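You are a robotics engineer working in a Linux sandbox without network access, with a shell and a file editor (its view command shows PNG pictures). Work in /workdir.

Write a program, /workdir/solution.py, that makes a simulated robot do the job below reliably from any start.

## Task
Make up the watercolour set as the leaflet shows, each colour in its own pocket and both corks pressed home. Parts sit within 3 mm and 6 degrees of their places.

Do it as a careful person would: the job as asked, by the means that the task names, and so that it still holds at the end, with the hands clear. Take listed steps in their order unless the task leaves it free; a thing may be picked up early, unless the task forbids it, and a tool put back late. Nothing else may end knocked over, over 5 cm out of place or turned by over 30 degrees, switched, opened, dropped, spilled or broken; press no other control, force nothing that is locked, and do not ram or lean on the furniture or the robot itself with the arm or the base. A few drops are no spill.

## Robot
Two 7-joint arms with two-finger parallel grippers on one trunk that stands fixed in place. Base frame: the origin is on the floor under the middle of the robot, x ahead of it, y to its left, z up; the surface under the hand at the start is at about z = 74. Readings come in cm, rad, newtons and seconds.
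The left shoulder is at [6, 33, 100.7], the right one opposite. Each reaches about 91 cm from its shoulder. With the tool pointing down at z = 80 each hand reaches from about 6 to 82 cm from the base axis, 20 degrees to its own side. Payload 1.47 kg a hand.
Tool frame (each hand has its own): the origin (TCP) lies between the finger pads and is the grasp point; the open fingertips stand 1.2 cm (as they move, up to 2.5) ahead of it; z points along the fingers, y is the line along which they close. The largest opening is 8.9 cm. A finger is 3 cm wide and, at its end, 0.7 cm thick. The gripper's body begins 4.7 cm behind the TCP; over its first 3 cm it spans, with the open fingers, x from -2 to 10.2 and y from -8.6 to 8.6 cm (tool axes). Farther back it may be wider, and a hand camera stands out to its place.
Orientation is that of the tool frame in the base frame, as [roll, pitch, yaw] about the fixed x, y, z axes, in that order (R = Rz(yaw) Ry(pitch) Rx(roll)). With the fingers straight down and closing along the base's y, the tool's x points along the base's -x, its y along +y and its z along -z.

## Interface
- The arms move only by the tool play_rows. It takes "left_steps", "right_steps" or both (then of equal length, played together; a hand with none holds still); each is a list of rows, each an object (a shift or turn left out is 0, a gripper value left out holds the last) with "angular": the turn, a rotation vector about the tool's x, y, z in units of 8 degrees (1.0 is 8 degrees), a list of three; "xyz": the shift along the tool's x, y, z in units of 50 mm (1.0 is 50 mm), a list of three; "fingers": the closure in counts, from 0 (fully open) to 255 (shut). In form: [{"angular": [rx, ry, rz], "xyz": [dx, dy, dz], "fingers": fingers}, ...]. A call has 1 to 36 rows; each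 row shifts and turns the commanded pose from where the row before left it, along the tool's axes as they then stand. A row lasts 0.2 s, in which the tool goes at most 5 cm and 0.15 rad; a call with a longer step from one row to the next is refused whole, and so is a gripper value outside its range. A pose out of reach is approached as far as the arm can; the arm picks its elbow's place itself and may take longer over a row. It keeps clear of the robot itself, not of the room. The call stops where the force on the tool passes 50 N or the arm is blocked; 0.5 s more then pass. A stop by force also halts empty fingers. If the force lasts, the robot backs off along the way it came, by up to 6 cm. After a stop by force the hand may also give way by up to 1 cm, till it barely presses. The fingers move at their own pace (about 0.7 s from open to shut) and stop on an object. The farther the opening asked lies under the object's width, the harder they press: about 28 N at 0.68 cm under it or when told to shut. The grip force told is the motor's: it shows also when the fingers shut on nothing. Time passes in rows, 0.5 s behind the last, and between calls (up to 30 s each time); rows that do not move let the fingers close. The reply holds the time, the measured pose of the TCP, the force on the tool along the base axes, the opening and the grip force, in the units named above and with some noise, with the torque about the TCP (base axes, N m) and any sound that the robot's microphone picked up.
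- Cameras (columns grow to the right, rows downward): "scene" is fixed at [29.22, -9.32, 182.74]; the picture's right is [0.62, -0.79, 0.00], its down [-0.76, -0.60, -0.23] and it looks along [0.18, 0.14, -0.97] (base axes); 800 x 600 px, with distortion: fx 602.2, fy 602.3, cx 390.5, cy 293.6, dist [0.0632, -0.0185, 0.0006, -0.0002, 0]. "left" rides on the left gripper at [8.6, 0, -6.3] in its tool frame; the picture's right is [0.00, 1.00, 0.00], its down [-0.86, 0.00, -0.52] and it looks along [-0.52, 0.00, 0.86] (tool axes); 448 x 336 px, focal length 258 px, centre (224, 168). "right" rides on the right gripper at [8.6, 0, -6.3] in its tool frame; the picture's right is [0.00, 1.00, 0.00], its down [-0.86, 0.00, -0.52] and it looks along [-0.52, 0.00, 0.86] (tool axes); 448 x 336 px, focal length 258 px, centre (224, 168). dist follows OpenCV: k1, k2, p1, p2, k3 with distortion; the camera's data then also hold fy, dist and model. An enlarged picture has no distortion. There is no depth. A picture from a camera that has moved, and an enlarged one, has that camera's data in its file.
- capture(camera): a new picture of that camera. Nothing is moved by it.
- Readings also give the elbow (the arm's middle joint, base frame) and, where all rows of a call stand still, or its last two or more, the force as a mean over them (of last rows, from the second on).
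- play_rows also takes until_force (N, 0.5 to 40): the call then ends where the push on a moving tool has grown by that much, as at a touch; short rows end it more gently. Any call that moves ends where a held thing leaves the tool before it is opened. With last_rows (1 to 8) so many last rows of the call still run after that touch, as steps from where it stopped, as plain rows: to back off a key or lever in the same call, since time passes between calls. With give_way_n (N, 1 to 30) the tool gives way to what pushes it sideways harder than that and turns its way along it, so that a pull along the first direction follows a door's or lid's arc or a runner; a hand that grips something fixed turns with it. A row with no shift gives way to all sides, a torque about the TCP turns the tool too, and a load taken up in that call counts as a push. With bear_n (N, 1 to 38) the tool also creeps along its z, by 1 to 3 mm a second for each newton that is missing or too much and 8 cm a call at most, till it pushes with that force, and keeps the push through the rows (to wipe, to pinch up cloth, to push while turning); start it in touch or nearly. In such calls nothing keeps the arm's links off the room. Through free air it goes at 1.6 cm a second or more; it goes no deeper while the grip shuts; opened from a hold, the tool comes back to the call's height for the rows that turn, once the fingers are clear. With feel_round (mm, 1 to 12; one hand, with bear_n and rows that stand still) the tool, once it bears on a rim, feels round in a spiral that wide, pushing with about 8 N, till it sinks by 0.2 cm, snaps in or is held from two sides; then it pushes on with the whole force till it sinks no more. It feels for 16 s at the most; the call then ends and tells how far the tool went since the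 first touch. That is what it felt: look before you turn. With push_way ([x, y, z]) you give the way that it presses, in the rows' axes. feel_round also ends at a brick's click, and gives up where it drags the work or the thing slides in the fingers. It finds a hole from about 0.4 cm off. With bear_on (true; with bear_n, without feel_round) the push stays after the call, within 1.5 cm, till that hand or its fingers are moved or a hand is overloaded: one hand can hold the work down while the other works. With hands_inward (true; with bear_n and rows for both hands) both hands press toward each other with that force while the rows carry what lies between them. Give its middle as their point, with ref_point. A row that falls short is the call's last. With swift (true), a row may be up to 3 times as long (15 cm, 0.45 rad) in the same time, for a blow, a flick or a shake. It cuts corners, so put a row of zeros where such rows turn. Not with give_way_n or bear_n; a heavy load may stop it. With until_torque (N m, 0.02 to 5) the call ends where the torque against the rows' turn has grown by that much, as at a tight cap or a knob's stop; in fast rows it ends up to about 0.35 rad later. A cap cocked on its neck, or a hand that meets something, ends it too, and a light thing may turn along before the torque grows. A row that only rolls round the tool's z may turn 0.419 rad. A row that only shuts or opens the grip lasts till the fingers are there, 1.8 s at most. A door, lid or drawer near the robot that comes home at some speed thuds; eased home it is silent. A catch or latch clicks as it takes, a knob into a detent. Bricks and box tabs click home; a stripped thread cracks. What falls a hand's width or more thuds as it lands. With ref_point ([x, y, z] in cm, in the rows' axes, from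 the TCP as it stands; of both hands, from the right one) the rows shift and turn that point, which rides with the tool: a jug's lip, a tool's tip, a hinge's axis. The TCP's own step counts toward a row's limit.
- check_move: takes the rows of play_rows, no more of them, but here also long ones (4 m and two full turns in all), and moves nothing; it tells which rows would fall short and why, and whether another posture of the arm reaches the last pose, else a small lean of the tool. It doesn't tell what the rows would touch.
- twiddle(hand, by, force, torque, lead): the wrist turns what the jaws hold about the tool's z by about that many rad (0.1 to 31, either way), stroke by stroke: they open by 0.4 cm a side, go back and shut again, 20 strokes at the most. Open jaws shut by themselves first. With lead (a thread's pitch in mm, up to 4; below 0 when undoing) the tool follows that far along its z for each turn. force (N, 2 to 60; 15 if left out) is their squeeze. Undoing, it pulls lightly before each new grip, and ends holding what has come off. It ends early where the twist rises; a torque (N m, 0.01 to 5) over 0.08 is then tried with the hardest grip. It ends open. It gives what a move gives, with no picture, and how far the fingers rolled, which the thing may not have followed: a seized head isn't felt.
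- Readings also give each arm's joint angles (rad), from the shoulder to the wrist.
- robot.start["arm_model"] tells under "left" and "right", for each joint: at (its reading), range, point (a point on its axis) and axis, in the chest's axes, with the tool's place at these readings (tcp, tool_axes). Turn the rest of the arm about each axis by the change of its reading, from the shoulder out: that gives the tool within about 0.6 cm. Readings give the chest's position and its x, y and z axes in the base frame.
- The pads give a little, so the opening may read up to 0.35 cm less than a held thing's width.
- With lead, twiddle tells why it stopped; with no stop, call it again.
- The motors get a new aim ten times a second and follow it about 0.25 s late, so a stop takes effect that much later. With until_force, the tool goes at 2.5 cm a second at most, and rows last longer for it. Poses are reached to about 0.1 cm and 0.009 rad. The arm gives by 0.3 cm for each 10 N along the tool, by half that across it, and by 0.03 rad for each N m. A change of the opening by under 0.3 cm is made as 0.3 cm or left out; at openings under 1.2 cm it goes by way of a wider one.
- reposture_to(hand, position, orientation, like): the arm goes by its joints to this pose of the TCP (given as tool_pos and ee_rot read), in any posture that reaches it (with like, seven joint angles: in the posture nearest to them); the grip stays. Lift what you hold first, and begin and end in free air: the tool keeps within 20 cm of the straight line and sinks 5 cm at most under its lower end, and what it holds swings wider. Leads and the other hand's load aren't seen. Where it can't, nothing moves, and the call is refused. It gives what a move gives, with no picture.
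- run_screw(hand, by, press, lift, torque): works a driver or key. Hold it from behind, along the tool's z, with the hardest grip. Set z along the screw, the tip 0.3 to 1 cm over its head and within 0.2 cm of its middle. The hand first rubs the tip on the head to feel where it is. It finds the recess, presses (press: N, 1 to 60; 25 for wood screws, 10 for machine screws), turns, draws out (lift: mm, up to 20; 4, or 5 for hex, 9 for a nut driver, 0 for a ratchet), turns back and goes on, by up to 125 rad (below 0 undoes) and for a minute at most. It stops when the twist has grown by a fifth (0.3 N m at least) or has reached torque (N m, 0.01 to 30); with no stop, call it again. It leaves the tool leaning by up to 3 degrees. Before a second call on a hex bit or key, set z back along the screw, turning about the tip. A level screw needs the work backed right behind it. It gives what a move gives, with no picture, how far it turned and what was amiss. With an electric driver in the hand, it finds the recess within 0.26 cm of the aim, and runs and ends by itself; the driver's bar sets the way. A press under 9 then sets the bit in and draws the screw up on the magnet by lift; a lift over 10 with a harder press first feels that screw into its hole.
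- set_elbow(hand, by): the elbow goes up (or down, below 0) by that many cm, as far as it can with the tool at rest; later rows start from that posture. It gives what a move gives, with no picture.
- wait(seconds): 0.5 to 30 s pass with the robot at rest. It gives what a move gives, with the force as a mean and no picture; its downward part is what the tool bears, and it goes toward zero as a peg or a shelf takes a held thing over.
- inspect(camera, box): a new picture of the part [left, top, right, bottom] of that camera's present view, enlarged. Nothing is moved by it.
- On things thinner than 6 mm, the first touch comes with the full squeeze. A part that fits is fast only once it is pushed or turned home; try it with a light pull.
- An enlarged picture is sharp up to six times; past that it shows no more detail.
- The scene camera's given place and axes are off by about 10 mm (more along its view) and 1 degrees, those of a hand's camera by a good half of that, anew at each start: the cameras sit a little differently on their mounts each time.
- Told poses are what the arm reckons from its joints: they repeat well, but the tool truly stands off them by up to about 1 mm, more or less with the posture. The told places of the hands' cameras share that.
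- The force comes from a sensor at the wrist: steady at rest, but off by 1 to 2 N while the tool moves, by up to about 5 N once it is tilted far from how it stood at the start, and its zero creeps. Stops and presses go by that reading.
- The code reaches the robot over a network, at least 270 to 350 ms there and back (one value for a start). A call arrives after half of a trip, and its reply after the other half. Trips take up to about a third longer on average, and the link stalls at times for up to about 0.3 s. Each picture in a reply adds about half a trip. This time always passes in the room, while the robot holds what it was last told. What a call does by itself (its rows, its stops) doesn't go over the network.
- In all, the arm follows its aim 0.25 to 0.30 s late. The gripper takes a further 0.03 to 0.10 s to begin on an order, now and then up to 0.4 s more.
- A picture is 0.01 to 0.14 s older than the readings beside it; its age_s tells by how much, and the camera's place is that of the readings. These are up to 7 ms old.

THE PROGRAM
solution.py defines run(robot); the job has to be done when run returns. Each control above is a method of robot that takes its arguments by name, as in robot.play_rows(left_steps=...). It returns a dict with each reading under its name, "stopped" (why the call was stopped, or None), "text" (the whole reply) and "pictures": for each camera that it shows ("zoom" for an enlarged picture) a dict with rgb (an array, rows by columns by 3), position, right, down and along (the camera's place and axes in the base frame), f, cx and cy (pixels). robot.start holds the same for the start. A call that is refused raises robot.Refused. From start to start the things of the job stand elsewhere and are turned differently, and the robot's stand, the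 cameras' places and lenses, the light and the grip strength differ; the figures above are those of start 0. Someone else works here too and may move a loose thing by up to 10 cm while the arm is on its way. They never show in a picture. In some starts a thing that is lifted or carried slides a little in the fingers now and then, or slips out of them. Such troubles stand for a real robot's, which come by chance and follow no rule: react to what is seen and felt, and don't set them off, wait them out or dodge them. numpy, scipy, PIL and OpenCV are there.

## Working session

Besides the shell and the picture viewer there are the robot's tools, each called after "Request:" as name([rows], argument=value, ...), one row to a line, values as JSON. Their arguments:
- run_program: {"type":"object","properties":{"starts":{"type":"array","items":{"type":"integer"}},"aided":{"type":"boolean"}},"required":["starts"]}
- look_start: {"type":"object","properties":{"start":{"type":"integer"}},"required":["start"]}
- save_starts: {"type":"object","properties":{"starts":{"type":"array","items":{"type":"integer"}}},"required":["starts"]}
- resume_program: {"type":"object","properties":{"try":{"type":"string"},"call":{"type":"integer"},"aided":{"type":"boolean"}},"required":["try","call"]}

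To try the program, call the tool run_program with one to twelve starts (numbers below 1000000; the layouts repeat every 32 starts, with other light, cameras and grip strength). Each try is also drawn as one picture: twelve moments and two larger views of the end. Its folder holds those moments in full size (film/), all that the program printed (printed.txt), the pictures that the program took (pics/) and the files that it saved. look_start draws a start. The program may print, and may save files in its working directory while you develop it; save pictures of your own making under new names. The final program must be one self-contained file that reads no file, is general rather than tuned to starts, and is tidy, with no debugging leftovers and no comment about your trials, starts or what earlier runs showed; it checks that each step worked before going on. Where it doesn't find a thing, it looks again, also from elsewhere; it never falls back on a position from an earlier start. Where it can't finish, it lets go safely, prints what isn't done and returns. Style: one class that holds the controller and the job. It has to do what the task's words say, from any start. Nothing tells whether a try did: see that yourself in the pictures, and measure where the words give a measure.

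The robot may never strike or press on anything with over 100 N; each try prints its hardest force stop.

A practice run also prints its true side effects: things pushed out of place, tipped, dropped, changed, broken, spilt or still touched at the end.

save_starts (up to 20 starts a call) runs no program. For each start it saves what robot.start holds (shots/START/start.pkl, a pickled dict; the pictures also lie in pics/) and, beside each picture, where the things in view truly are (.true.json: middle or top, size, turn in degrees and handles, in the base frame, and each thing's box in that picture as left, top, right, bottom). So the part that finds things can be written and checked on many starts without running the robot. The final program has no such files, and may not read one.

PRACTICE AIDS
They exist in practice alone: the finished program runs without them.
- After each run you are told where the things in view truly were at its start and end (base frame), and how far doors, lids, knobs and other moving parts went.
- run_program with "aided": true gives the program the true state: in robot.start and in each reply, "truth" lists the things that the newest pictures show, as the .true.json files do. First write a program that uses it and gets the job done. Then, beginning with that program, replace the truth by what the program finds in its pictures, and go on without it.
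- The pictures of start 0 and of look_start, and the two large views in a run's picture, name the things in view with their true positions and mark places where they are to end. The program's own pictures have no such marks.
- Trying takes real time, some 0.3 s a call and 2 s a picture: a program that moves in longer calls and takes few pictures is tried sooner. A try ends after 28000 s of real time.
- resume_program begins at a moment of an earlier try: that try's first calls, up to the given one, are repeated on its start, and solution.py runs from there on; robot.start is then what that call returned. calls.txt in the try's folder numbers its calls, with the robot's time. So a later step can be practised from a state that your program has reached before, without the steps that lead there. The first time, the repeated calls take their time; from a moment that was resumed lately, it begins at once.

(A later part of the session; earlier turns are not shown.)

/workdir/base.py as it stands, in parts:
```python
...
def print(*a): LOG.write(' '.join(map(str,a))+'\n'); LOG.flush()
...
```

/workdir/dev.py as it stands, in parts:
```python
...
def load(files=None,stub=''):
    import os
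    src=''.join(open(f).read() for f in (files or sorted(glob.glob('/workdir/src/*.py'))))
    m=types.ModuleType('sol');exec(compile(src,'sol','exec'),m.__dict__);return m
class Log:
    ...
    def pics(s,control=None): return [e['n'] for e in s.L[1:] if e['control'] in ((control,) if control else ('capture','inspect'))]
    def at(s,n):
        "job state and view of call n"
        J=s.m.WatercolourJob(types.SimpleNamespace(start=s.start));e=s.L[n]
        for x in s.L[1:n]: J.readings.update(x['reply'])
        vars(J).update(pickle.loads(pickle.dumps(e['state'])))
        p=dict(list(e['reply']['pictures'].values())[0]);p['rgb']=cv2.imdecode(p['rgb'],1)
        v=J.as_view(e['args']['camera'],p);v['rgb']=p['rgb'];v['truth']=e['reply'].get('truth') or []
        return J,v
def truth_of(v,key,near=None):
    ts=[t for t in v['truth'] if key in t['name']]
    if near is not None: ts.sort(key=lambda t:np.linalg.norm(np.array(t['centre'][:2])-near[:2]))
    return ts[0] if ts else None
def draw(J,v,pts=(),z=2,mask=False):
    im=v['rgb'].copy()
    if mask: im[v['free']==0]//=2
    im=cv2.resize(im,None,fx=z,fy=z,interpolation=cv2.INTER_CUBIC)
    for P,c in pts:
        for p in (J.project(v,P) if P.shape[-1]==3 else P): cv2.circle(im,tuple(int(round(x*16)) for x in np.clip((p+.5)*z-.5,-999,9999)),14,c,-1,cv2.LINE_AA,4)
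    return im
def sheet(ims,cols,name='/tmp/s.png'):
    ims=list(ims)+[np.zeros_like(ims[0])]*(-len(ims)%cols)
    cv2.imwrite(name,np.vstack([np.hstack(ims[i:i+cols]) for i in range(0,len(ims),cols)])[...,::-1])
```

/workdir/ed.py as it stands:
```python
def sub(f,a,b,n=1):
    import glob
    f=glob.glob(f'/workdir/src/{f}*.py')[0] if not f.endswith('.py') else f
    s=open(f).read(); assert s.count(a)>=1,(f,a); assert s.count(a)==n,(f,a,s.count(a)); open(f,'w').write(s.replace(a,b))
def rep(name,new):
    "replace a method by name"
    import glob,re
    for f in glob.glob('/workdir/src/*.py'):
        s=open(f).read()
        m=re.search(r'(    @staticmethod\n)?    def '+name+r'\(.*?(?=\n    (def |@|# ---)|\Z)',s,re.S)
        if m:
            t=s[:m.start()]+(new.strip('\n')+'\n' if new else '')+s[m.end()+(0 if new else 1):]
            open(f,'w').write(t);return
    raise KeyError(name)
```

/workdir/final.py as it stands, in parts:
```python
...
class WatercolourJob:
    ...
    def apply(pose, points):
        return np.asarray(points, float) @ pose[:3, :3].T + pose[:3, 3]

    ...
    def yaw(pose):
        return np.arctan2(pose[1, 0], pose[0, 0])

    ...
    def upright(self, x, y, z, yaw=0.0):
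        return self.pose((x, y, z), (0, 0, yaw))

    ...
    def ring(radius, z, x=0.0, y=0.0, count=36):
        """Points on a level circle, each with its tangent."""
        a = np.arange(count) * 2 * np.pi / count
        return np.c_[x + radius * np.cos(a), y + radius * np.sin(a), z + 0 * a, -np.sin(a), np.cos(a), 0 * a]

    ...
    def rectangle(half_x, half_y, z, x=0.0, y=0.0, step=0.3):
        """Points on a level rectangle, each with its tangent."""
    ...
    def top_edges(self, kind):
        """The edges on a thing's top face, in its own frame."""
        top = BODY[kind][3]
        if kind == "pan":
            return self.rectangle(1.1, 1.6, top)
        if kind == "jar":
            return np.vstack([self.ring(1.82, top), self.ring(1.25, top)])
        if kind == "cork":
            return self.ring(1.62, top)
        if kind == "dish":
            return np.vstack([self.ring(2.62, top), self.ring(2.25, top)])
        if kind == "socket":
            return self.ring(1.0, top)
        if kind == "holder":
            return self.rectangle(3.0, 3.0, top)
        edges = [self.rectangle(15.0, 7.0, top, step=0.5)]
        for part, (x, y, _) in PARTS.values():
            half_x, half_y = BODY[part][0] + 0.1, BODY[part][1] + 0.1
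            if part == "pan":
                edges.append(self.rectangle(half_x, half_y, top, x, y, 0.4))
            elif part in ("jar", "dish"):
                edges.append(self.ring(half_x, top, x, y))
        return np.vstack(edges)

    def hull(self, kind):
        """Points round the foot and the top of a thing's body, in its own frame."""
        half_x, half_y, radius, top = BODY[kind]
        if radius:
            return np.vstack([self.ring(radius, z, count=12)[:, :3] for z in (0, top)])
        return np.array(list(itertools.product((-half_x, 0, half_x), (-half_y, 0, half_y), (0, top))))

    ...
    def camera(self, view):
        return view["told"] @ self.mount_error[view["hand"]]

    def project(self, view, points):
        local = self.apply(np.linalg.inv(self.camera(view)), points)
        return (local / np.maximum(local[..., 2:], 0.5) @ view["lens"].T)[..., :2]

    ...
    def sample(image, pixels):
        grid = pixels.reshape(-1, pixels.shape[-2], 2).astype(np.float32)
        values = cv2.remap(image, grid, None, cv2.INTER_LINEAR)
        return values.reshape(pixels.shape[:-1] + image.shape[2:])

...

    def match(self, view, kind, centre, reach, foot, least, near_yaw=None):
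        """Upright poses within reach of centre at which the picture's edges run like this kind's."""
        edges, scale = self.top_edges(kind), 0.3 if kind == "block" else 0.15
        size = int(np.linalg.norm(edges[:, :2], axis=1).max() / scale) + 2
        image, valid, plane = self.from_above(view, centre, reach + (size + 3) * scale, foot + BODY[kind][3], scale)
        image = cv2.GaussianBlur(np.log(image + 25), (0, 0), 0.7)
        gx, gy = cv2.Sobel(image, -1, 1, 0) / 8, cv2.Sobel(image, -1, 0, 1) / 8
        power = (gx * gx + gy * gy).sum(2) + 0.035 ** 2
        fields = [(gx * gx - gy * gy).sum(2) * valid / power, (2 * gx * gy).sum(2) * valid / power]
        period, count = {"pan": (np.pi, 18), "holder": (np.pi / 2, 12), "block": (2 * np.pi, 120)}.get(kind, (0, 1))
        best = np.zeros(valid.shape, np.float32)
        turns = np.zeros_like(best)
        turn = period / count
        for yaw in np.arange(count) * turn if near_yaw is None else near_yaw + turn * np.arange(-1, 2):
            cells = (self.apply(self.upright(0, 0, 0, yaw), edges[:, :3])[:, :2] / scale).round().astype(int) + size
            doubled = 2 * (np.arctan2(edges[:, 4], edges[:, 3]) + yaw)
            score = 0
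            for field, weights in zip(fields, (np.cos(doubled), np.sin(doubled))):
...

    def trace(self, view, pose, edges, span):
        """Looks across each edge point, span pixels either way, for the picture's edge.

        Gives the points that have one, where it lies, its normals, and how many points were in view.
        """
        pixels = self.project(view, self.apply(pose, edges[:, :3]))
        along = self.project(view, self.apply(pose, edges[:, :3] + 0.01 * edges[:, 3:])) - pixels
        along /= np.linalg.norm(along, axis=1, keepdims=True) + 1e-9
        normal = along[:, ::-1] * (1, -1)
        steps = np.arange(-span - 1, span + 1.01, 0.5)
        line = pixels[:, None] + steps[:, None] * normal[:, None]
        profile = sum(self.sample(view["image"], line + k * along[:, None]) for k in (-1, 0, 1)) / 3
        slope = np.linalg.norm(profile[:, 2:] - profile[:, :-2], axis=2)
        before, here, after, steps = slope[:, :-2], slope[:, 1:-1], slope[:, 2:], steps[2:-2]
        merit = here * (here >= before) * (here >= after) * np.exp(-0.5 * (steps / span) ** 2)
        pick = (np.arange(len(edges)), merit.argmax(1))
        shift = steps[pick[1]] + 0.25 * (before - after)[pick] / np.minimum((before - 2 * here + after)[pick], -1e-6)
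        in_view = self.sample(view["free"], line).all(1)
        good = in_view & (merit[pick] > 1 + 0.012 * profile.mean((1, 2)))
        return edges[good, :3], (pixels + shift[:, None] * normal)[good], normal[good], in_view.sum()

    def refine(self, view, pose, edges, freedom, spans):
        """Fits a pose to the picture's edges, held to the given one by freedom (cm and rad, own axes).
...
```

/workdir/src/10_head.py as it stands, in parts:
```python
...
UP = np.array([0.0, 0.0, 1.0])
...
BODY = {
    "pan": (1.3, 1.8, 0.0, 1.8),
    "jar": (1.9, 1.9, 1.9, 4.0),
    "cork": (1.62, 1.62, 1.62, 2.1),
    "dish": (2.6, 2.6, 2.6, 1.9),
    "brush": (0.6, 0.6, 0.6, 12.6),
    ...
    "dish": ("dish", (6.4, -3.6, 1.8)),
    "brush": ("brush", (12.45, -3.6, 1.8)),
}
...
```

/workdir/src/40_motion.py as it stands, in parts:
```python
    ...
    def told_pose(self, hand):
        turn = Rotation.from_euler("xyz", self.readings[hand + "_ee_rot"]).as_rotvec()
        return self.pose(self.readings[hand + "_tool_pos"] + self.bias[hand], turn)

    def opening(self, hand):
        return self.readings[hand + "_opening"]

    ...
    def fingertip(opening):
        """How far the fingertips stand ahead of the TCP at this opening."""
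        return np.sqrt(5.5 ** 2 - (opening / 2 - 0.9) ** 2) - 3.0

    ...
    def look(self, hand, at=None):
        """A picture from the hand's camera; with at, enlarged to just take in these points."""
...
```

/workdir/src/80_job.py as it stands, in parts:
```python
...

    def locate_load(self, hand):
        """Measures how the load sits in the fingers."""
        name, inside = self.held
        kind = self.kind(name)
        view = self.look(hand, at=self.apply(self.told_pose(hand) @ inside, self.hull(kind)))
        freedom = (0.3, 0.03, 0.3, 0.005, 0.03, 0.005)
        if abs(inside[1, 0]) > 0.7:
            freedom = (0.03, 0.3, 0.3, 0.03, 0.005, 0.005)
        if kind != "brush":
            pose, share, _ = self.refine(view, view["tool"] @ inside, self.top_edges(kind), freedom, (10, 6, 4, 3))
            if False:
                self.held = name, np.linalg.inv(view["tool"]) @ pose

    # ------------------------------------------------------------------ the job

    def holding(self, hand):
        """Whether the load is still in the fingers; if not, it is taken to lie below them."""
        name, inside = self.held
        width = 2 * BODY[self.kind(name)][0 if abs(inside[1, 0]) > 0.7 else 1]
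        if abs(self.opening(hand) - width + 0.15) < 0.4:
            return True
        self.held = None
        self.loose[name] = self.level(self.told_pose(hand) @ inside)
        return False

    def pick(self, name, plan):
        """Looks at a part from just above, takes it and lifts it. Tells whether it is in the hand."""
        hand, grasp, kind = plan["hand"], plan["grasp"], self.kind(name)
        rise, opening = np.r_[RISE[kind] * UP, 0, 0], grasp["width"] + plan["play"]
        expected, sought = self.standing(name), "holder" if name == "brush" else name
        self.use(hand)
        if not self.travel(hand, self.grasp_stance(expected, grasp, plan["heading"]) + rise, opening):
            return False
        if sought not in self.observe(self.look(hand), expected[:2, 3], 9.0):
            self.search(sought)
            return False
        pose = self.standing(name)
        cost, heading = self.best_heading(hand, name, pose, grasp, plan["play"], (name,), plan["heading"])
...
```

View /tmp/s.png

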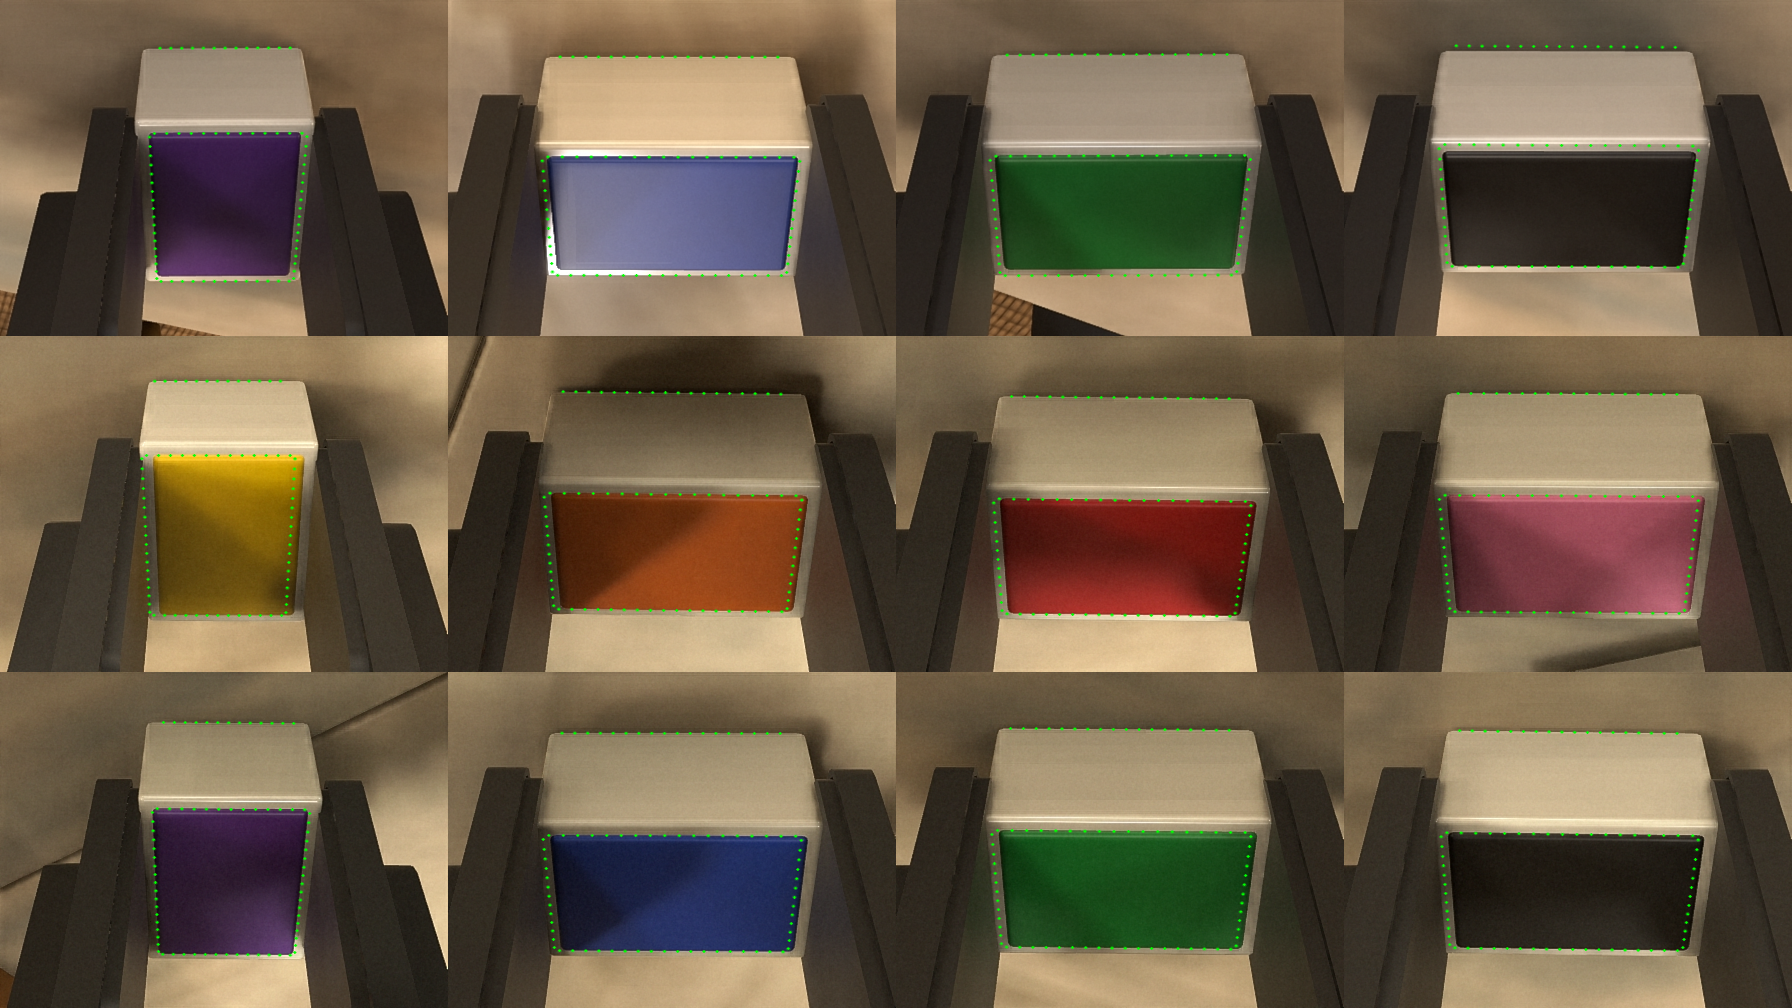

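```bash
cd /workdir; grep -h -B1 "  insert brush 0" runs/010*/out.txt | grep -v insert;  grep -h "locate_seat" runs/010*/out.txt | grep " \[12" ; cat > t14.py <<'E'
from dev import *
m=load();ims=[]
for run in ('010_start1','010_start2','010_start3','010_start17'):
    G=Log(run,m)
    for n in G.pics('inspect'):
        if not(G.L[n]['state']['held'][0]=='brush'): continue
        J,v=G.at(n);P=v['tool']@J.held[1]
        # rectified view on plane x=0 of brush frame
        ys=np.arange(-1.5,1.5,.02);zs=np.arange(13,-1.5,-.02)
        pts=np.stack(np.broadcast_arrays(0,ys[None],zs[:,None]),-1)
        im=J.sample(v['rgb'],J.project(v,J.apply(P,pts))).copy()
        for z in range(0,13): im[int((13-z)/.02),:12]=(0,255,0)
        for y in (-.6,.6): im[::6,int((y+1.5)/.02)]=(0,255,255)
        ims.append(im)
sheet(ims,len(ims))
E
python3 t14.py
```

```text
[292 542s]   locate_seat [68.26 11.97 75.92] [12.38 -3.58  1.8 ]
--
[299 518s]   locate_seat [ 57.06 -25.58  75.78] [12.4  -3.53  1.8 ]
--
[308 536s]   locate_seat [44.78  7.08 75.83] [12.44 -3.64  1.8 ]
--
[295 522s]   locate_seat [ 42.39 -19.46  75.76] [12.36 -3.58  1.8 ]
[292 542s]   locate_seat [68.26 11.97 75.92] [12.38 -3.58  1.8 ]
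[299 518s]   locate_seat [ 57.06 -25.58  75.78] [12.4  -3.53  1.8 ]
[308 536s]   locate_seat [44.78  7.08 75.83] [12.44 -3.64  1.8 ]
[295 522s]   locate_seat [ 42.39 -19.46  75.76] [12.36 -3.58  1.8 ]
[300 529s]   locate_seat [ 42.39 -19.46  75.77] [12.36 -3.58  1.8 ]
```

View /tmp/s.png

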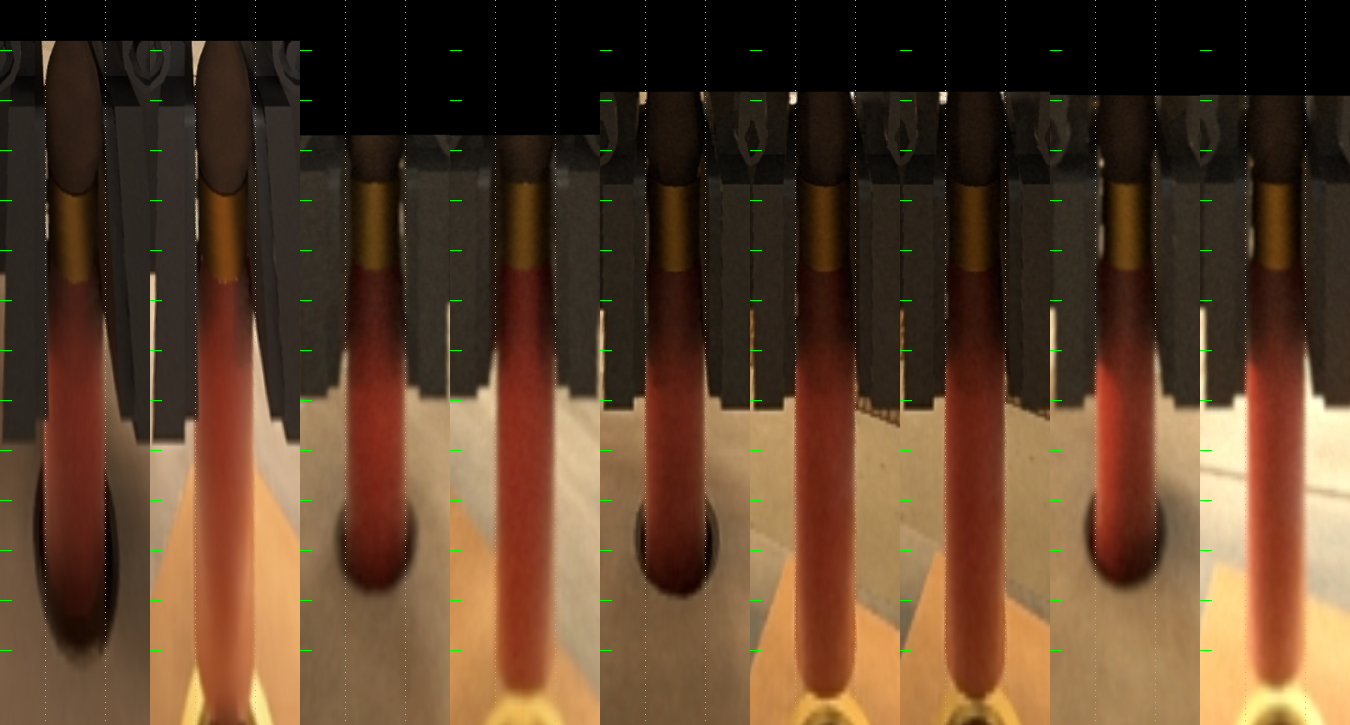

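```bash
cd /workdir; python3 - <<'E'
from ed import *
sub('10','(12.45, -3.6, 1.8)','(12.4, -3.6, 1.8)')
sub('30','np.vstack([self.ring(1.82, top), self.ring(1.25, top)])','np.vstack([self.ring(1.78, top), self.ring(1.3, top)])')
sub('30','self.ring(2.25, top)','self.ring(2.3, top)')
sub('30','''        if kind == "socket":
            return self.ring(1.0, top)
''','')
sub('30','BODY[part][0] + 0.1, BODY[part][1] + 0.1','BODY[part][0] + 0.08, BODY[part][1] + 0.08')
sub('30','''    def hull(self, kind):''','''    def load_edges(self, kind, camera):
        """The edges of a held part that a camera at this place sees, all in the part's own frame."""
        def facing(edges, sign=1):
            toward = camera[:2] - edges[:, :2]
            cosine = (edges[:, 4] * toward[:, 0] - edges[:, 3] * toward[:, 1]) / np.linalg.norm(toward, axis=1)
            return edges[sign * (cosine - 0.15) > 0]

        def rings(*sizes):
            return np.vstack([self.ring(radius, z, count=48) for radius, z in sizes])

        if kind == "pan":
            foot, near, far = (self.rectangle(1.3 - inset, 1.8 - inset, z, step=0.2)
                               for inset, z in ((0.025, 0.025), (0.2, 1.74), (0.2, 1.8)))
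            return np.vstack([facing(foot), facing(near), facing(far, -1)])
        if kind == "jar":
            return np.vstack([facing(rings((1.91, 0))), rings((1.77, 4.0), (1.38, 4.0))])
        if kind == "dish":
            return np.vstack([facing(rings((2.6, 0.02))), rings((2.62, 1.9), (2.32, 1.9))])
        if kind == "cork":
            return np.vstack([facing(rings((1.6, 0.91))), facing(rings((1.56, 2.1)), -1)])
        sides = [(0, y, z, 0, 0, 1) for y in (-0.59, 0.59) for z in np.arange(0.4, 4.5, 0.25)]
        arcs = rings((0.58, 0), (0.56, 8.0), (0.56, 9.6))
        return np.vstack([sides, arcs[arcs[:, 0] > 0.3]])

    def hull(self, kind):''')
sub('50','''        image = cv2.GaussianBlur(np.log(image + 25), (0, 0), 0.7)
        gx, gy = cv2.Sobel(image, -1, 1, 0) / 8, cv2.Sobel(image, -1, 0, 1) / 8
        power = (gx * gx + gy * gy).sum(2) + 0.035 ** 2
        fields = [(gx * gx - gy * gy).sum(2) * valid / power, (2 * gx * gy).sum(2) * valid / power]
''','''        fields = [field * valid for field in self.edge_fields(image, 0.7, 0.035)]
''')
sub('50','''    def match(self,''','''    @staticmethod
    def edge_fields(image, blur, faint):
        """Cosine and sine of twice the edges' normal angle; they fade where the slope is under faint."""
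        image = cv2.GaussianBlur(np.log(image + 25), (0, 0), blur)
        gx, gy = cv2.Sobel(image, -1, 1, 0) / 8, cv2.Sobel(image, -1, 0, 1) / 8
        power = (gx * gx + gy * gy).sum(2) + faint ** 2
        return (gx * gx - gy * gy).sum(2) / power, (2 * gx * gy).sum(2) / power

    def match(self,''')
sub('50','''    def trace(self,''','''    def normals(self, view, pose, edges):
        """Where these edge points lie in the picture, and their normals there."""
        pixels = self.project(view, self.apply(pose, edges[:, :3]))
        along = self.project(view, self.apply(pose, edges[:, :3] + 0.01 * edges[:, 3:])) - pixels
        return pixels, along[:, ::-1] * (1, -1) / (np.linalg.norm(along, axis=1, keepdims=True) + 1e-9)

    def trace(self,''')
sub('50','''        pixels = self.project(view, self.apply(pose, edges[:, :3]))
        along = self.project(view, self.apply(pose, edges[:, :3] + 0.01 * edges[:, 3:])) - pixels
        along /= np.linalg.norm(along, axis=1, keepdims=True) + 1e-9
        normal = along[:, ::-1] * (1, -1)
''','''        pixels, normal = self.normals(view, pose, edges)
        along = normal[:, ::-1] * (1, -1)
''')
rep('locate_seat','')
rep('locate_load','''
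    def locate_load(self, hand):
        """Measures how the load sits in the fingers, however it may have slid. Tells whether that worked."""
        name, inside = self.held
        around = self.hull(self.kind(name))[:, None] + 0.5 * np.vstack([np.eye(3), -np.eye(3)])
        view = self.look(hand, at=self.apply(self.told_pose(hand) @ inside, around.reshape(-1, 3)))
        return self.fit_load(view)

    def fit_load(self, view):
        name, inside = self.held
        kind, tool = self.kind(name), view["tool"]
        view = dict(view, free=np.ones_like(view["free"]))
        edges = self.load_edges(kind, (np.linalg.inv(tool @ inside) @ self.camera(view))[:3, 3])
        fields = np.dstack(self.edge_fields(view["image"], 1.5, 0.02))
        sight = np.linalg.inv(tool)[:3, :3] @ ((tool @ inside) - self.camera(view))[:3, 3] * (1, 0, 1)
        sight /= np.linalg.norm(sight)
        axes = np.array([np.cross(sight, (0, 1, 0)), (0, 1, 0), sight])
        slides = np.array(list(itertools.product(np.arange(-1.2, 1.21, 0.05), np.arange(-0.12, 0.13, 0.04),
                                                 np.arange(-1.0, 1.21, 0.2)))) @ axes
        pads, guesses = self.pose(self.fingertip(self.opening(view["hand"])) * UP), []
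        for turn in np.radians(np.arange(-9, 10, 3)):
            turned = pads @ self.pose(turn=(0, turn, 0)) @ np.linalg.inv(pads) @ inside
            x, y = self.normals(view, tool @ turned, edges)[1].T
            pixels = self.project(view, self.apply(tool, self.apply(turned, edges[:, :3]) + slides[:, None]))
            score = np.einsum("ijk,jk->i", self.sample(fields, pixels), np.c_[x * x - y * y, 2 * x * y]) / len(edges)
            score -= 0.04 * np.linalg.norm(slides, axis=1) + 0.2 * abs(turn)
            guesses += [(score[i], self.pose(slides[i]) @ turned) for i in np.argsort(-score)[:2]]
        across = abs(inside[1, 0]) > 0.7
        freedom = (0.2, 0.2, 0.2, *((0.02, 0.004) if across else (0.004, 0.02)), 0.01 if kind == "pan" else 0.001)
        fits = [(score, *self.refine(view, tool @ guess, edges, freedom, (5, 3, 2))[:2])
                for score, guess in sorted(guesses, key=lambda g: -g[0])[:4]]
        score, pose, share = max(fits, key=lambda fit: fit[0] + fit[2])
        self.dbg = score, share
        if share > 0.55:
            self.held = name, np.linalg.inv(tool) @ pose
        return share > 0.55
''')
E
cat > t15.py <<'E'
from dev import *
import sys
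m=load();ims=[]
for run in sys.argv[1:]:
    G=Log(run,m);last=None
    for n in G.pics('inspect'):
        if not G.L[n]['state']['held']: continue
        J,v=G.at(n);name,H=J.held;t0=time.time();ok=J.fit_load(v);H2=J.held[1];P=v['tool']@H2
        t=truth_of(v,'cork' if 'cork' in name else 'wash' if name=='brush' else name.split()[0],P[:3,3]);h=m.BODY[J.kind(name)][3]
        pitch=lambda H:np.degrees(np.arctan2(H[0,2],-H[2,2]))
        s=f" d{(H2-H)[:3,3]} p{pitch(H2)-pitch(H):+.1f} s{J.dbg[0]:.2f}/{J.dbg[1]:.2f}"+(f" e{J.apply(P,(0,0,h/2))-t['centre']} T{t['tilt']}" if t and name!=last else '')
        print(('\n'+run[4:]+v['hand'][0]+' '+name if name!=last else ' |')+s,end='');last=name
        if J.dbg[1]<.75 or name=='brush': ims.append(draw(J,v,[(J.apply(P,J.load_edges(J.kind(name),(np.linalg.inv(P)@J.camera(v))[:3,3])[:,:3]),(0,255,0))],1))
print(time.time()-t0);sheet(ims[:20],4)
E
python3 t15.py 010_start1 010_start2 010_start3 010_start17 | sed 's/  */ /g; s/\[ /[/g; s/ \]/]/g' | cut -c1-200
```

```text
start1l yellow pan d[-0.03 0.02 -0.02] p-1.0 s0.95/1.00 e[-0.02 -0.14 -0.05] T0 | d[-0.04 0.02 -0.02] p-1.0 s0.94/1.00
start1l orange pan d[-0.06 0.02 0.1] p-1.6 s0.96/1.00 e[-0.06 -0.24 -0.05] T0 | d[0.1 0.11 -0.12] p-0.3 s0.96/1.00
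start1l red pan d[0.02 0.02 0.15] p-1.5 s0.96/1.00 e[-0.06 -0.19 -0.08] T0 | d[0.03 0.02 0.15] p-1.5 s0.95/1.00
start1l pink pan d[-0.03 0.02 0.11] p+2.8 s0.94/0.99 e[-0.05 -0.11 -0.1] T0 | d[-0.02 0.02 0.1] p+2.8 s0.84/0.94
start1l purple pan d[-0.08 0.02 0.16] p-1.0 s0.95/1.00 e[-0.07 -0.19 -0.03] T0 | d[-0.07 0.02 0.15] p-1.0 s0.95/1.00
start1l blue pan d[0.05 0.11 -0.08] p-0.2 s0.95/1.00 e[-0.26 -0.27 0.13] T0 | d[0.06 0.11 -0.1] p+0.0 s0.96/1.00 | d[-0.11 0.02 0.14] p-1.3 s0.96/1.00
start1l green pan d[-0.03 0.02 0.09] p-1.5 s0.96/0.99 e[-0.07 -0.15 -0.06] T0 | d[-0.02 0.01 0.08] p-1.6 s0.96/0.99
start1l black pan d[0.04 0.02 0.08] p-1.5 s0.96/0.97 e[-0.01 -0.18 -0.04] T0 | d[0.22 0.11 -0.16] p-0.3 s0.95/0.99 | d[0.27 0.08 -0.21] p-0.1 s0.96/0.97
start1l teal jar d[-0.34 0.03 0.17] p-0.1 s0.85/0.99 e[-0.2 -0.03 -0.18] T0 | d[-0.34 0.02 0.18] p-0.0 s0.82/0.96 | d[-0.35 0.02 0.18] p-0.0 s0.81/0.96
start1l grey jar d[-0.37 0.02 0.19] p-0.1 s0.88/0.99 e[-0.12 -0.16 -0.22] T0 | d[-0.37 0.02 0.19] p-0.1 s0.88/0.98 | d[-0.44 0.02 0.14] p+1.7 s0.82/0.98
start1l first cork d[-0.19 0.02 0.14] p-1.3 s0.87/0.98 e[-0.14 -0.2 -0.19] T0 | d[-0.23 0.03 0.16] p-0.5 s0.89/0.96
start1l second cork d[-0.12 0.02 0.12] p-1.8 s0.86/0.94 e[-0.08 -0.16 -0.18] T1 | d[-0.12 0.03 0.12] p-1.7 s0.86/0.96
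start1l dish d[-0.26 0.02 0.24] p-0.1 s0.82/0.94 e[-0.08 -0.1 -0.21] T0 | d[-0.26 0.02 0.24] p-0.1 s0.83/0.96
start1r brush d[0.05 -0.07 -0.96] p-2.8 s0.56/0.58 e[-0.43 -0.05 0.94] T0 | d[-0.01 0.02 -0.16] p-0.4 s0.49/0.92
start2l yellow pan d[0.16 0.08 -0.09] p-1.3 s0.96/1.00 e[-0.06 0.02 0.07] T0 | d[0.16 0.08 -0.09] p-1.2 s0.91/1.00 | d[0.16 0.08 -0.09] p-1.1 s0.92/1.00
start2l orange pan d[0.02 0.08 -0.02] p-1.5 s0.96/0.97 e[-0.13 -0.02 0.03] T0 | d[0.02 0.08 -0.02] p-1.5 s0.97/0.99 | d[0.02 0.08 -0.02] p-1.5 s0.96/0.99
start2l red pan d[-0.04 0.08 -0.05] p-1.7 s0.96/0.99 e[-0.17 -0.04 0.05] T0 | d[-0.04 0.08 -0.04] p-1.7 s0.97/0.97
start2l pink pan d[0.04 0.08 -0.07] p-1.2 s0.94/1.00 e[-0.08 -0.09 0.09] T0 | d[0.04 0.08 -0.07] p-1.2 s0.93/1.00 | d[0.04 0.08 -0.07] p-1.2 s0.93/1.00
start2l purple pan d[-0.03 0.08 -0.01] p-1.0 s0.96/1.00 e[-0.12 -0.04 0.05] T0 | d[-0.03 0.08 -0.01] p-1.1 s0.95/1.00
start2l blue pan d[-0.01 0.08 -0.07] p-1.7 s0.97/0.97 e[-0.14 0.03 0.08] T0 | d[-0.09 0.08 -0.03] p+1.5 s0.95/0.99 | d[-0.09 0.08 -0.03] p+1.5 s0.96/0.99
start2l green pan d[0.05 0.09 -0.07] p-1.3 s0.97/1.00 e[-0.01 -0.12 0.07] T0 | d[0.04 0.08 -0.07] p-1.3 s0.98/0.99 | d[0.04 0.08 -0.07] p-1.3 s0.98/1.00
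start2l black pan d[-0.03 0.08 -0.02] p-1.7 s0.97/1.00 e[-0.05 -0.05 0.04] T0 | d[-0.03 0.08 -0.03] p-1.7 s0.97/1.00 | d[-0.03 0.08 -0.03] p-1.7 s0.97/1.00
start2l teal jar d[-0.28 0.09 0.17] p+0.2 s0.80/0.98 e[-0.29 0.15 -0.08] T0 | d[-0.28 0.09 0.17] p+0.2 s0.80/0.97
start2l grey jar d[-0.22 0.09 0.05] p-0.1 s0.81/0.96 e[-0.3 0.04 -0.05] T0 | d[-0.23 0.09 0.06] p-0.1 s0.75/0.93
start2r first cork d[-0.05 -0.01 0.07] p-0.2 s0.84/0.98 e[-0.13 -0. -0.09] T0 | d[-0.08 -0.01 0.09] p+0.0 s0.87/0.94
start2r second cork d[-0.11 -0.01 0.1] p-0.1 s0.83/0.94 e[-0.2 -0. -0.07] T0 | d[-0.12 -0.01 0.11] p-0.1 s0.81/0.90
start2r dish d[-0.03 -0. 0.03] p-0.3 s0.79/0.91 e[-0.17 -0.12 -0.07] T0 | d[-0.02 -0. 0.02] p-0.3 s0.79/0.93 | d[-0.02 -0. 0.02] p-0.3 s0.79/0.94
start2r brush d[-0.42 0.01 -1.35] p-0.7 s0.44/0.89 e[-0.53 -0.24 1.39] T0 | d[-0.08 0. 0.06] p-0.6 s0.57/0.90
start3l yellow pan d[0. -0.01 -0.01] p-1.3 s0.94/1.00 e[0.02 -0.03 0.03] T0 | d[-0. -0.01 -0.] p-1.2 s0.92/1.00 | d[-0. -0.01 -0.] p-1.2 s0.91/1.00
start3l orange pan d[-0. -0.01 0.05] p-1.5 s0.93/1.00 e[0.06 0. 0.01] T0 | d[-0.1 -0.01 0.1] p+2.4 s0.95/0.97 | d[-0.1 -0.01 0.1] p+2.3 s0.96/0.97
start3l red pan d[-0.01 -0.01 0.11] p-1.4 s0.96/0.99 e[0.05 -0.01 0.02] T0 | d[0.01 -0.01 0.09] p-1.4 s0.96/0.92
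start3l pink pan d[0.03 -0.02 0.02] p-1.4 s0.91/1.00 e[0.06 0.06 -0.01] T0 | d[0.32 -0.07 -0.3] p-3.0 s0.93/0.99 | d[0.32 -0.07 -0.3] p-3.0 s0.93/1.00
start3l purple pan d[-0.01 -0.02 0.04] p-1.7 s0.95/1.00 e[0.08 0.09 -0.01] T0 | d[-0. -0.02 0.03] p-1.8 s0.97/1.00
start3l blue pan d[-0.06 -0.01 0.01] p-1.4 s0.96/1.00 e[0.08 0.02 -0.01] T0 | d[-0.05 -0.01 0.] p-1.4 s0.96/0.99 | d[-0.05 -0.01 0.01] p-1.4 s0.96/1.00
start3l green pan d[-0.14 -0.01 0.15] p-1.4 s0.94/1.00 e[0.05 0.03 -0.04] T0 | d[0.16 -0.07 -0.22] p+0.2 s0.95/1.00
start3l black pan d[-0.16 -0.02 0.04] p+1.7 s0.95/1.00 e[-0.07 -0.01 -0.04] T0 | d[-0.07 -0.02 -0.01] p-1.4 s0.96/0.93 | d[-0.18 -0.02 0.04] p+2.3 s0.96/1.00
start3r teal jar d[-0.15 0.01 0.07] p+0.0 s0.79/0.95 e[-0.24 -0.06 -0.] T0 | d[-0.15 0.01 0.07] p+0.0 s0.84/0.99
start3r grey jar d[-0.03 0.01 -0.08] p-0.3 s0.78/0.91 e[-0.13 -0.15 0.05] T0 | d[-0.03 0.01 -0.08] p-0.3 s0.83/0.94
start3r first cork d[0.01 0.02 0.04] p-0.4 s0.82/0.98 e[-0.1 -0.1 -0.05] T0 | d[0.01 0.02 0.04] p-0.4 s0.71/0.94
start3r second cork d[-0.02 0.02 0.03] p-0.4 s0.86/1.00 e[-0.1 -0.13 -0.04] T0 | d[-0.03 0.02 0.04] p-0.4 s0.63/0.96
start3r dish d[0.03 0.02 0.11] p-0.2 s0.79/0.95 e[-0.15 -0.06 0.11] T0 | d[0.03 0.02 0.11] p-0.2 s0.82/0.96 | d[0.02 0.02 0.11] p-0.3 s0.82/0.96
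start3r brush d[-1.25 -0.05 -0.03] p+6.2 s0.37/0.67 e[-0.64 -0.05 0.07] T0 | d[-0.02 0.01 -0.02] p-0.3 s0.69/0.94 | d[-0.03 0.01 -0.01] p-0.3 s0.67/0.92
start17l yellow pan d[0.06 0.04 -0.11] p-1.3 s0.94/1.00 e[0.05 -0.05 0.11] T0 | d[0.1 0.04 0.16] p-3.9 s0.95/1.00 | d[0.1 0.04 0.16] p-3.9 s0.95/1.00
start17l orange pan d[0.03 0.04 -0.06] p-1.1 s0.98/1.00 e[0.05 0.03 0.06] T0 | d[0.05 0.04 -0.08] p-1.1 s0.98/0.99 | d[0.05 0.04 -0.08] p-1.1 s0.98/0.99
start17r red pan d[0.05 -0.02 -0.09] p-1.8 s0.95/1.00 e[-0.04 -0.06 0.06] T0 | d[0.27 -0.08 -0.17] p-0.0 s0.95/1.00
start17r pink pan d[-0.2 -0.02 -0.14] p+2.5 s0.91/1.00 e[-0.01 0.02 0.07] T0 | d[0.16 -0.08 -0.53] p+0.3 s0.96/1.00 | d[0.16 -0.08 -0.53] p+0.3 s0.96/1.00
start17r purple pan d[0.04 -0.02 -0.01] p-1.8 s0.96/1.00 e[-0.05 0.02 0.07] T0 | d[0.27 -0.09 -0.32] p-0.4 s0.96/1.00
start17l blue pan d[0.14 0.05 -0.05] p-1.5 s0.96/1.00 e[0.13 0.03 0.12] T0 | d[0.16 0.04 -0.06] p-1.7 s0.97/1.00 | d[0.16 0.04 -0.06] p-1.7 s0.97/1.00
start17l green pan d[0.03 0.05 -0.02] p-1.5 s0.97/1.00 e[0.13 0.09 0.1] T0 | d[0.07 0.05 -0.04] p-2.2 s0.98/0.96 | d[0.07 0.05 -0.04] p-2.2 s0.98/0.96
start17l black pan d[0.11 0.05 -0.13] p-1.6 s0.97/1.00 e[0.17 0.05 0.13] T0 | d[0.11 0.04 -0.13] p-1.6 s0.97/0.97 | d[0.11 0.04 -0.13] p-1.6 s0.97/0.97
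start17r teal jar d[-0.24 -0.03 0.11] p+0.0 s0.78/0.90 e[-0.19 -0.04 -0.05] T0 | d[-0.24 -0.02 0.11] p+0.0 s0.79/0.93
start17r grey jar d[-0.2 -0.03 0.09] p-0.2 s0.76/0.89 e[-0.13 -0.02 -0.07] T0 | d[-0.19 -0.03 0.08] p-0.1 s0.84/0.96
start17r first cork d[-0.13 -0.03 0.11] p+0.1 s0.81/0.90 e[-0.11 0.03 -0.12] T0 | d[-0.16 -0.03 0.14] p-0.0 s0.82/0.88
start17r second cork d[-0.07 -0.03 0.07] p-0.3 s0.87/0.92 e[-0.15 -0.02 -0.12] T0 | d[-0.08 -0.03 0.08] p-0.5 s0.78/0.81
start17r dish d[-0.06 -0.02 0.09] p-0.1 s0.79/0.87 e[-0.1 0.06 0.04] T0 | d[-0.07 -0.02 0.09] p+0.0 s0.74/0.90
start17r brush d[-1.31 -0.06 -0.09] p+3.0 s0.38/0.65 e[-0.95 0.14 0.08] T0 | d[-0.17 -0.02 0.02] p+0.1 s0.65/0.850.1793382167816162
```

View /tmp/s.png

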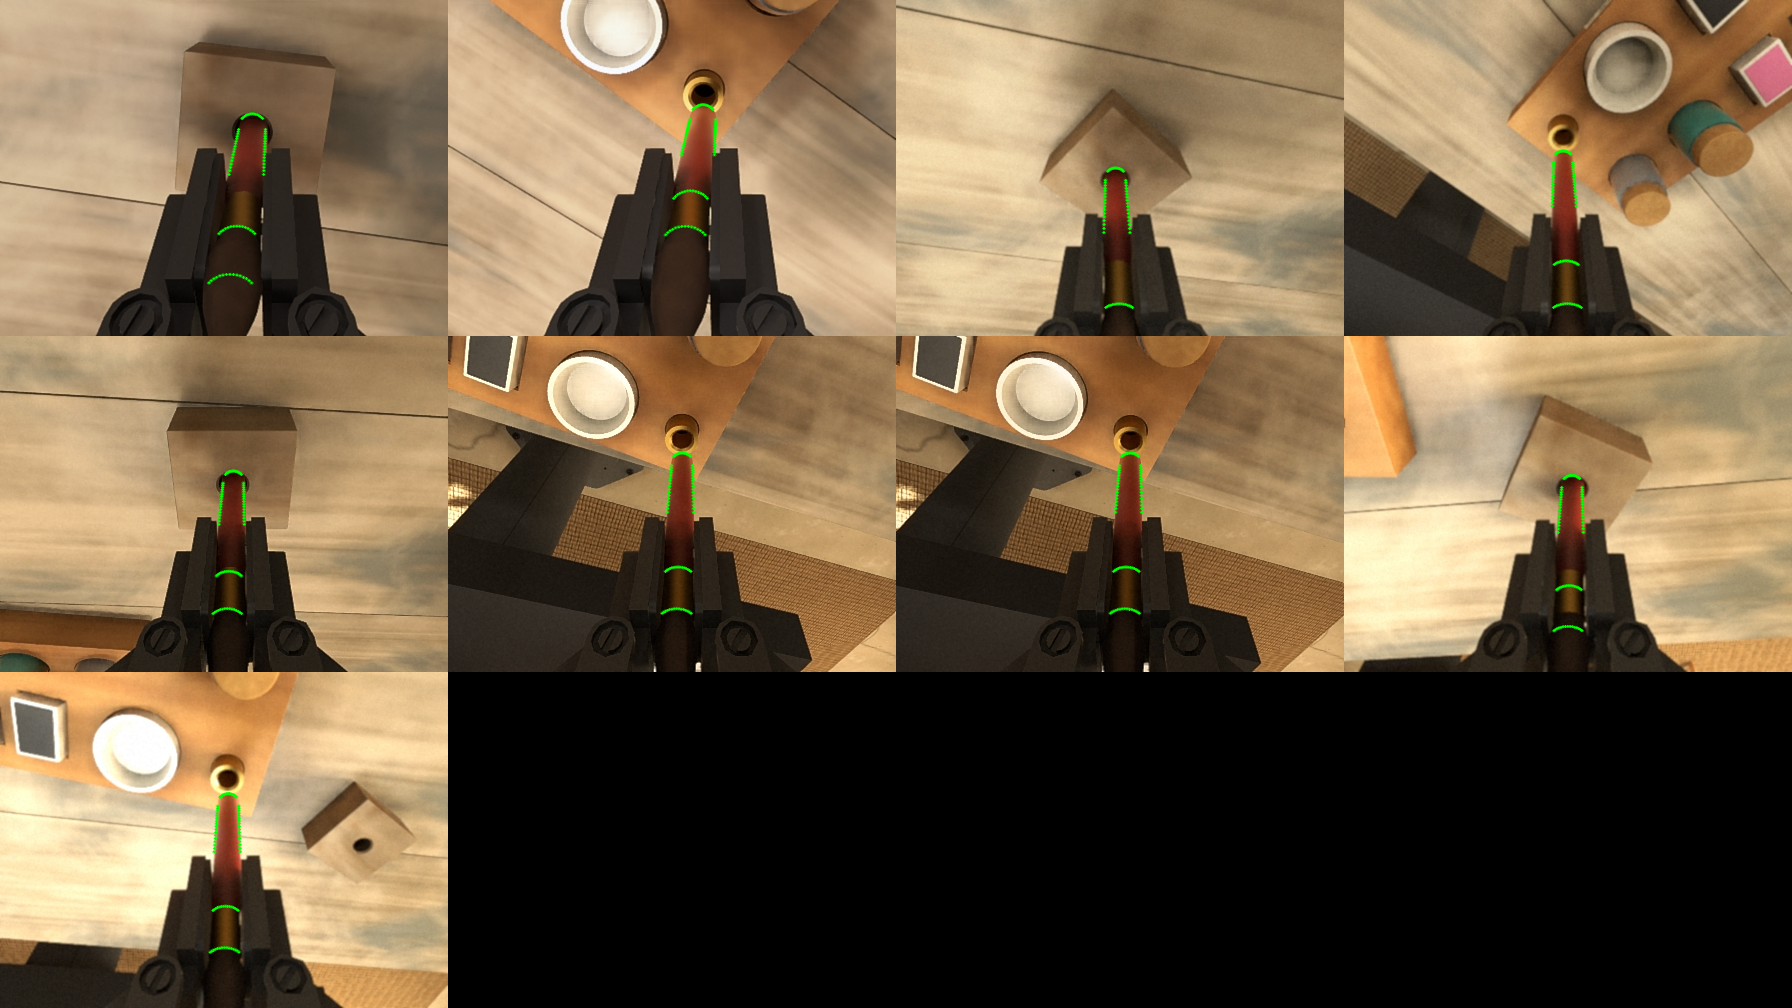

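```bash
cd /workdir; python3 - <<'E'
from ed import *
sub('30','''            foot, near, far = (self.rectangle(1.3 - inset, 1.8 - inset, z, step=0.2)
                               for inset, z in ((0.025, 0.025), (0.2, 1.74), (0.2, 1.8)))
            return np.vstack([facing(foot), facing(near), facing(far, -1)])''','''            foot, rim, near, far = (self.rectangle(1.3 - inset, 1.8 - inset, z, step=0.2)
                                    for inset, z in ((0.025, 0.025), (0.02, 1.7), (0.2, 1.74), (0.2, 1.8)))
            return np.vstack([facing(foot), facing(rim, -1), facing(near), facing(far, -1)])''')
sub('30','rings((1.91, 0))), rings((1.77, 4.0), (1.38, 4.0))','rings((1.89, 0))), rings((1.75, 4.0), (1.36, 4.0))')
sub('30','rings((2.6, 0.02))), rings((2.62, 1.9), (2.32, 1.9))','rings((2.59, 0.02))), rings((2.6, 1.9), (2.3, 1.9))')
sub('30','rings((1.6, 0.91))), facing(rings((1.56, 2.1))','rings((1.585, 0.91))), facing(rings((1.54, 2.1))')
E
cat > t16.py <<'E'
from dev import *
from scipy.optimize import least_squares
m=load();W=m.WatercolourJob
D=[]
for run in ('010_start1','010_start2','010_start3','010_start17'):
    G=Log(run,m)
    for n in G.pics('inspect'):
        if G.L[n+1]['control']=='capture': continue
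        J,v=G.at(n)
        if J.kind(J.held[0])!='pan': continue
        H=J.held[1];J.fit_load(v);v['free'][:]=1;P=v['tool']@J.held[1]
        if abs(J.held[1][2,3]-H[2,3])>.2: print('skip',run,n);continue
        D.append((J,v,P,run[4:]+v['hand']))
fam=np.array([(.025,.025),(.02,1.7),(.02,1.7),(.2,1.74),(.2,1.8),(.2,1.8)]);which=[1,0,-1,1,0,-1];nf=6
def edges(fam,cam):
    out=[]
    for i,((r,z),w) in enumerate(zip(fam,which)):
        E=W.rectangle(1.3-r,1.8-r,z,step=.2);n=np.c_[E[:,4],-E[:,3]];c=n@cam[:2]/np.linalg.norm(cam[:2])
        out.append(np.c_[E,n,np.full(len(E),i)][np.round(c)==w])
    return np.vstack(out)
X=np.zeros((len(D),6))
def ps(i,q):
    J,v,P,_=D[i];return J.upright(P[0,3]+q[0],P[1,3]+q[1],P[2,3]+q[2],J.yaw(P)+q[3])@J.pose(turn=(q[4],q[5],0))
for it in range(4):
    obs=[]
    for i,(J,v,P,_) in enumerate(D):
        p=P if it==0 else ps(i,X[i]);E=edges(fam,(np.linalg.inv(p)@J.camera(v))[:3,3]);Q,px,nr,_=J.trace(v,p,E[:,:6],3)
        obs.append((E[[np.argmin(np.linalg.norm(E[:,:3]-q,axis=1)) for q in Q]],px,nr))
    def one(i,g,q):
        E,px,nr=obs[i];J,v,_,_=D[i];f=E[:,8].astype(int);P=E[:,:3]+np.c_[-E[:,6:8]*g[f,None],g[nf+f]]
        return np.r_[((J.project(v,J.apply(ps(i,q),P))-px)*nr).sum(1)*.5,q[4:]/.003]
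    f0=np.array([(.025,.025),(.02,1.7),(.02,1.7),(.2,1.72),(.21,1.8),(.21,1.8)]).T.ravel();sg=np.array([.002,.002,.002,.002,.002,.002,.002,.01,.01,.01,.003,.01])
    res=lambda x:np.r_[np.concatenate([one(i,x[:2*nf],x[2*nf+6*i:2*nf+6*i+6]) for i in range(len(D))]),(x[:2*nf]+fam.T.ravel()-f0)/sg]
    r=least_squares(res,np.r_[np.zeros(2*nf),X.ravel()],loss='soft_l1',f_scale=.5,max_nfev=8,x_scale='jac');x=r.x
    fam[:,0]+=x[:nf];fam[:,1]+=x[nf:2*nf];X=x[2*nf:].reshape(-1,6)
    print(fam.round(3).tolist(),np.median(abs(r.fun))*2)
print([(D[i][3],round(ps(i,X[i])[2,3],2)) for i in range(len(D))],np.degrees(np.hypot(X[:,4],X[:,5])))
E
python3 t16.py | sed 's/np.float64//g'
```

```text
[[0.03, 0.033], [0.028, 1.703], [0.018, 1.672], [0.199, 1.802], [0.197, 1.8], [0.204, 1.816]] 0.2613630253774348
[[0.025, 0.025], [0.031, 1.705], [0.02, 1.659], [0.2, 1.791], [0.198, 1.8], [0.209, 1.808]] 0.26853214451630125
[[0.025, 0.025], [0.03, 1.705], [0.021, 1.658], [0.2, 1.791], [0.198, 1.8], [0.209, 1.808]] 0.28543421063245544
[[0.025, 0.025], [0.03, 1.705], [0.021, 1.658], [0.2, 1.791], [0.198, 1.8], [0.209, 1.809]] 0.28944709756434
[('start1left', (73.89)), ('start1left', (73.93)), ('start1left', (73.89)), ('start1left', (73.87)), ('start1left', (73.95)), ('start1left', (73.9)), ('start1left', (73.92)), ('start1left', (73.91)), ('start2left', (74.02)), ('start2left', (74.0)), ('start2left', (74.03)), ('start2left', (74.06)), ('start2left', (74.03)), ('start2left', (74.05)), ('start2left', (74.02)), ('start2left', (74.02)), ('start3left', (73.94)), ('start3left', (73.98)), ('start3left', (73.99)), ('start3left', (73.94)), ('start3left', (73.96)), ('start3left', (73.97)), ('start3left', (73.92)), ('start3left', (73.96)), ('start17left', (74.05)), ('start17left', (74.04)), ('start17right',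 (74.03)), ('start17right', (74.05)), ('start17right', (74.03)), ('start17left', (74.08)), ('start17left', (74.07)), ('start17left', (74.07))] [0.07 0.03 0.01 2.95 0.06 0.04 0.03 2.7  0.18 0.05 0.03 0.11 0.06 0.09 2.88 0.04 1.12 0.07 0.01 2.82 0.41 0.02 0.51 2.42 0.1  0.04 0.19 0.03 0.05 0.04 0.05 0.17]
```

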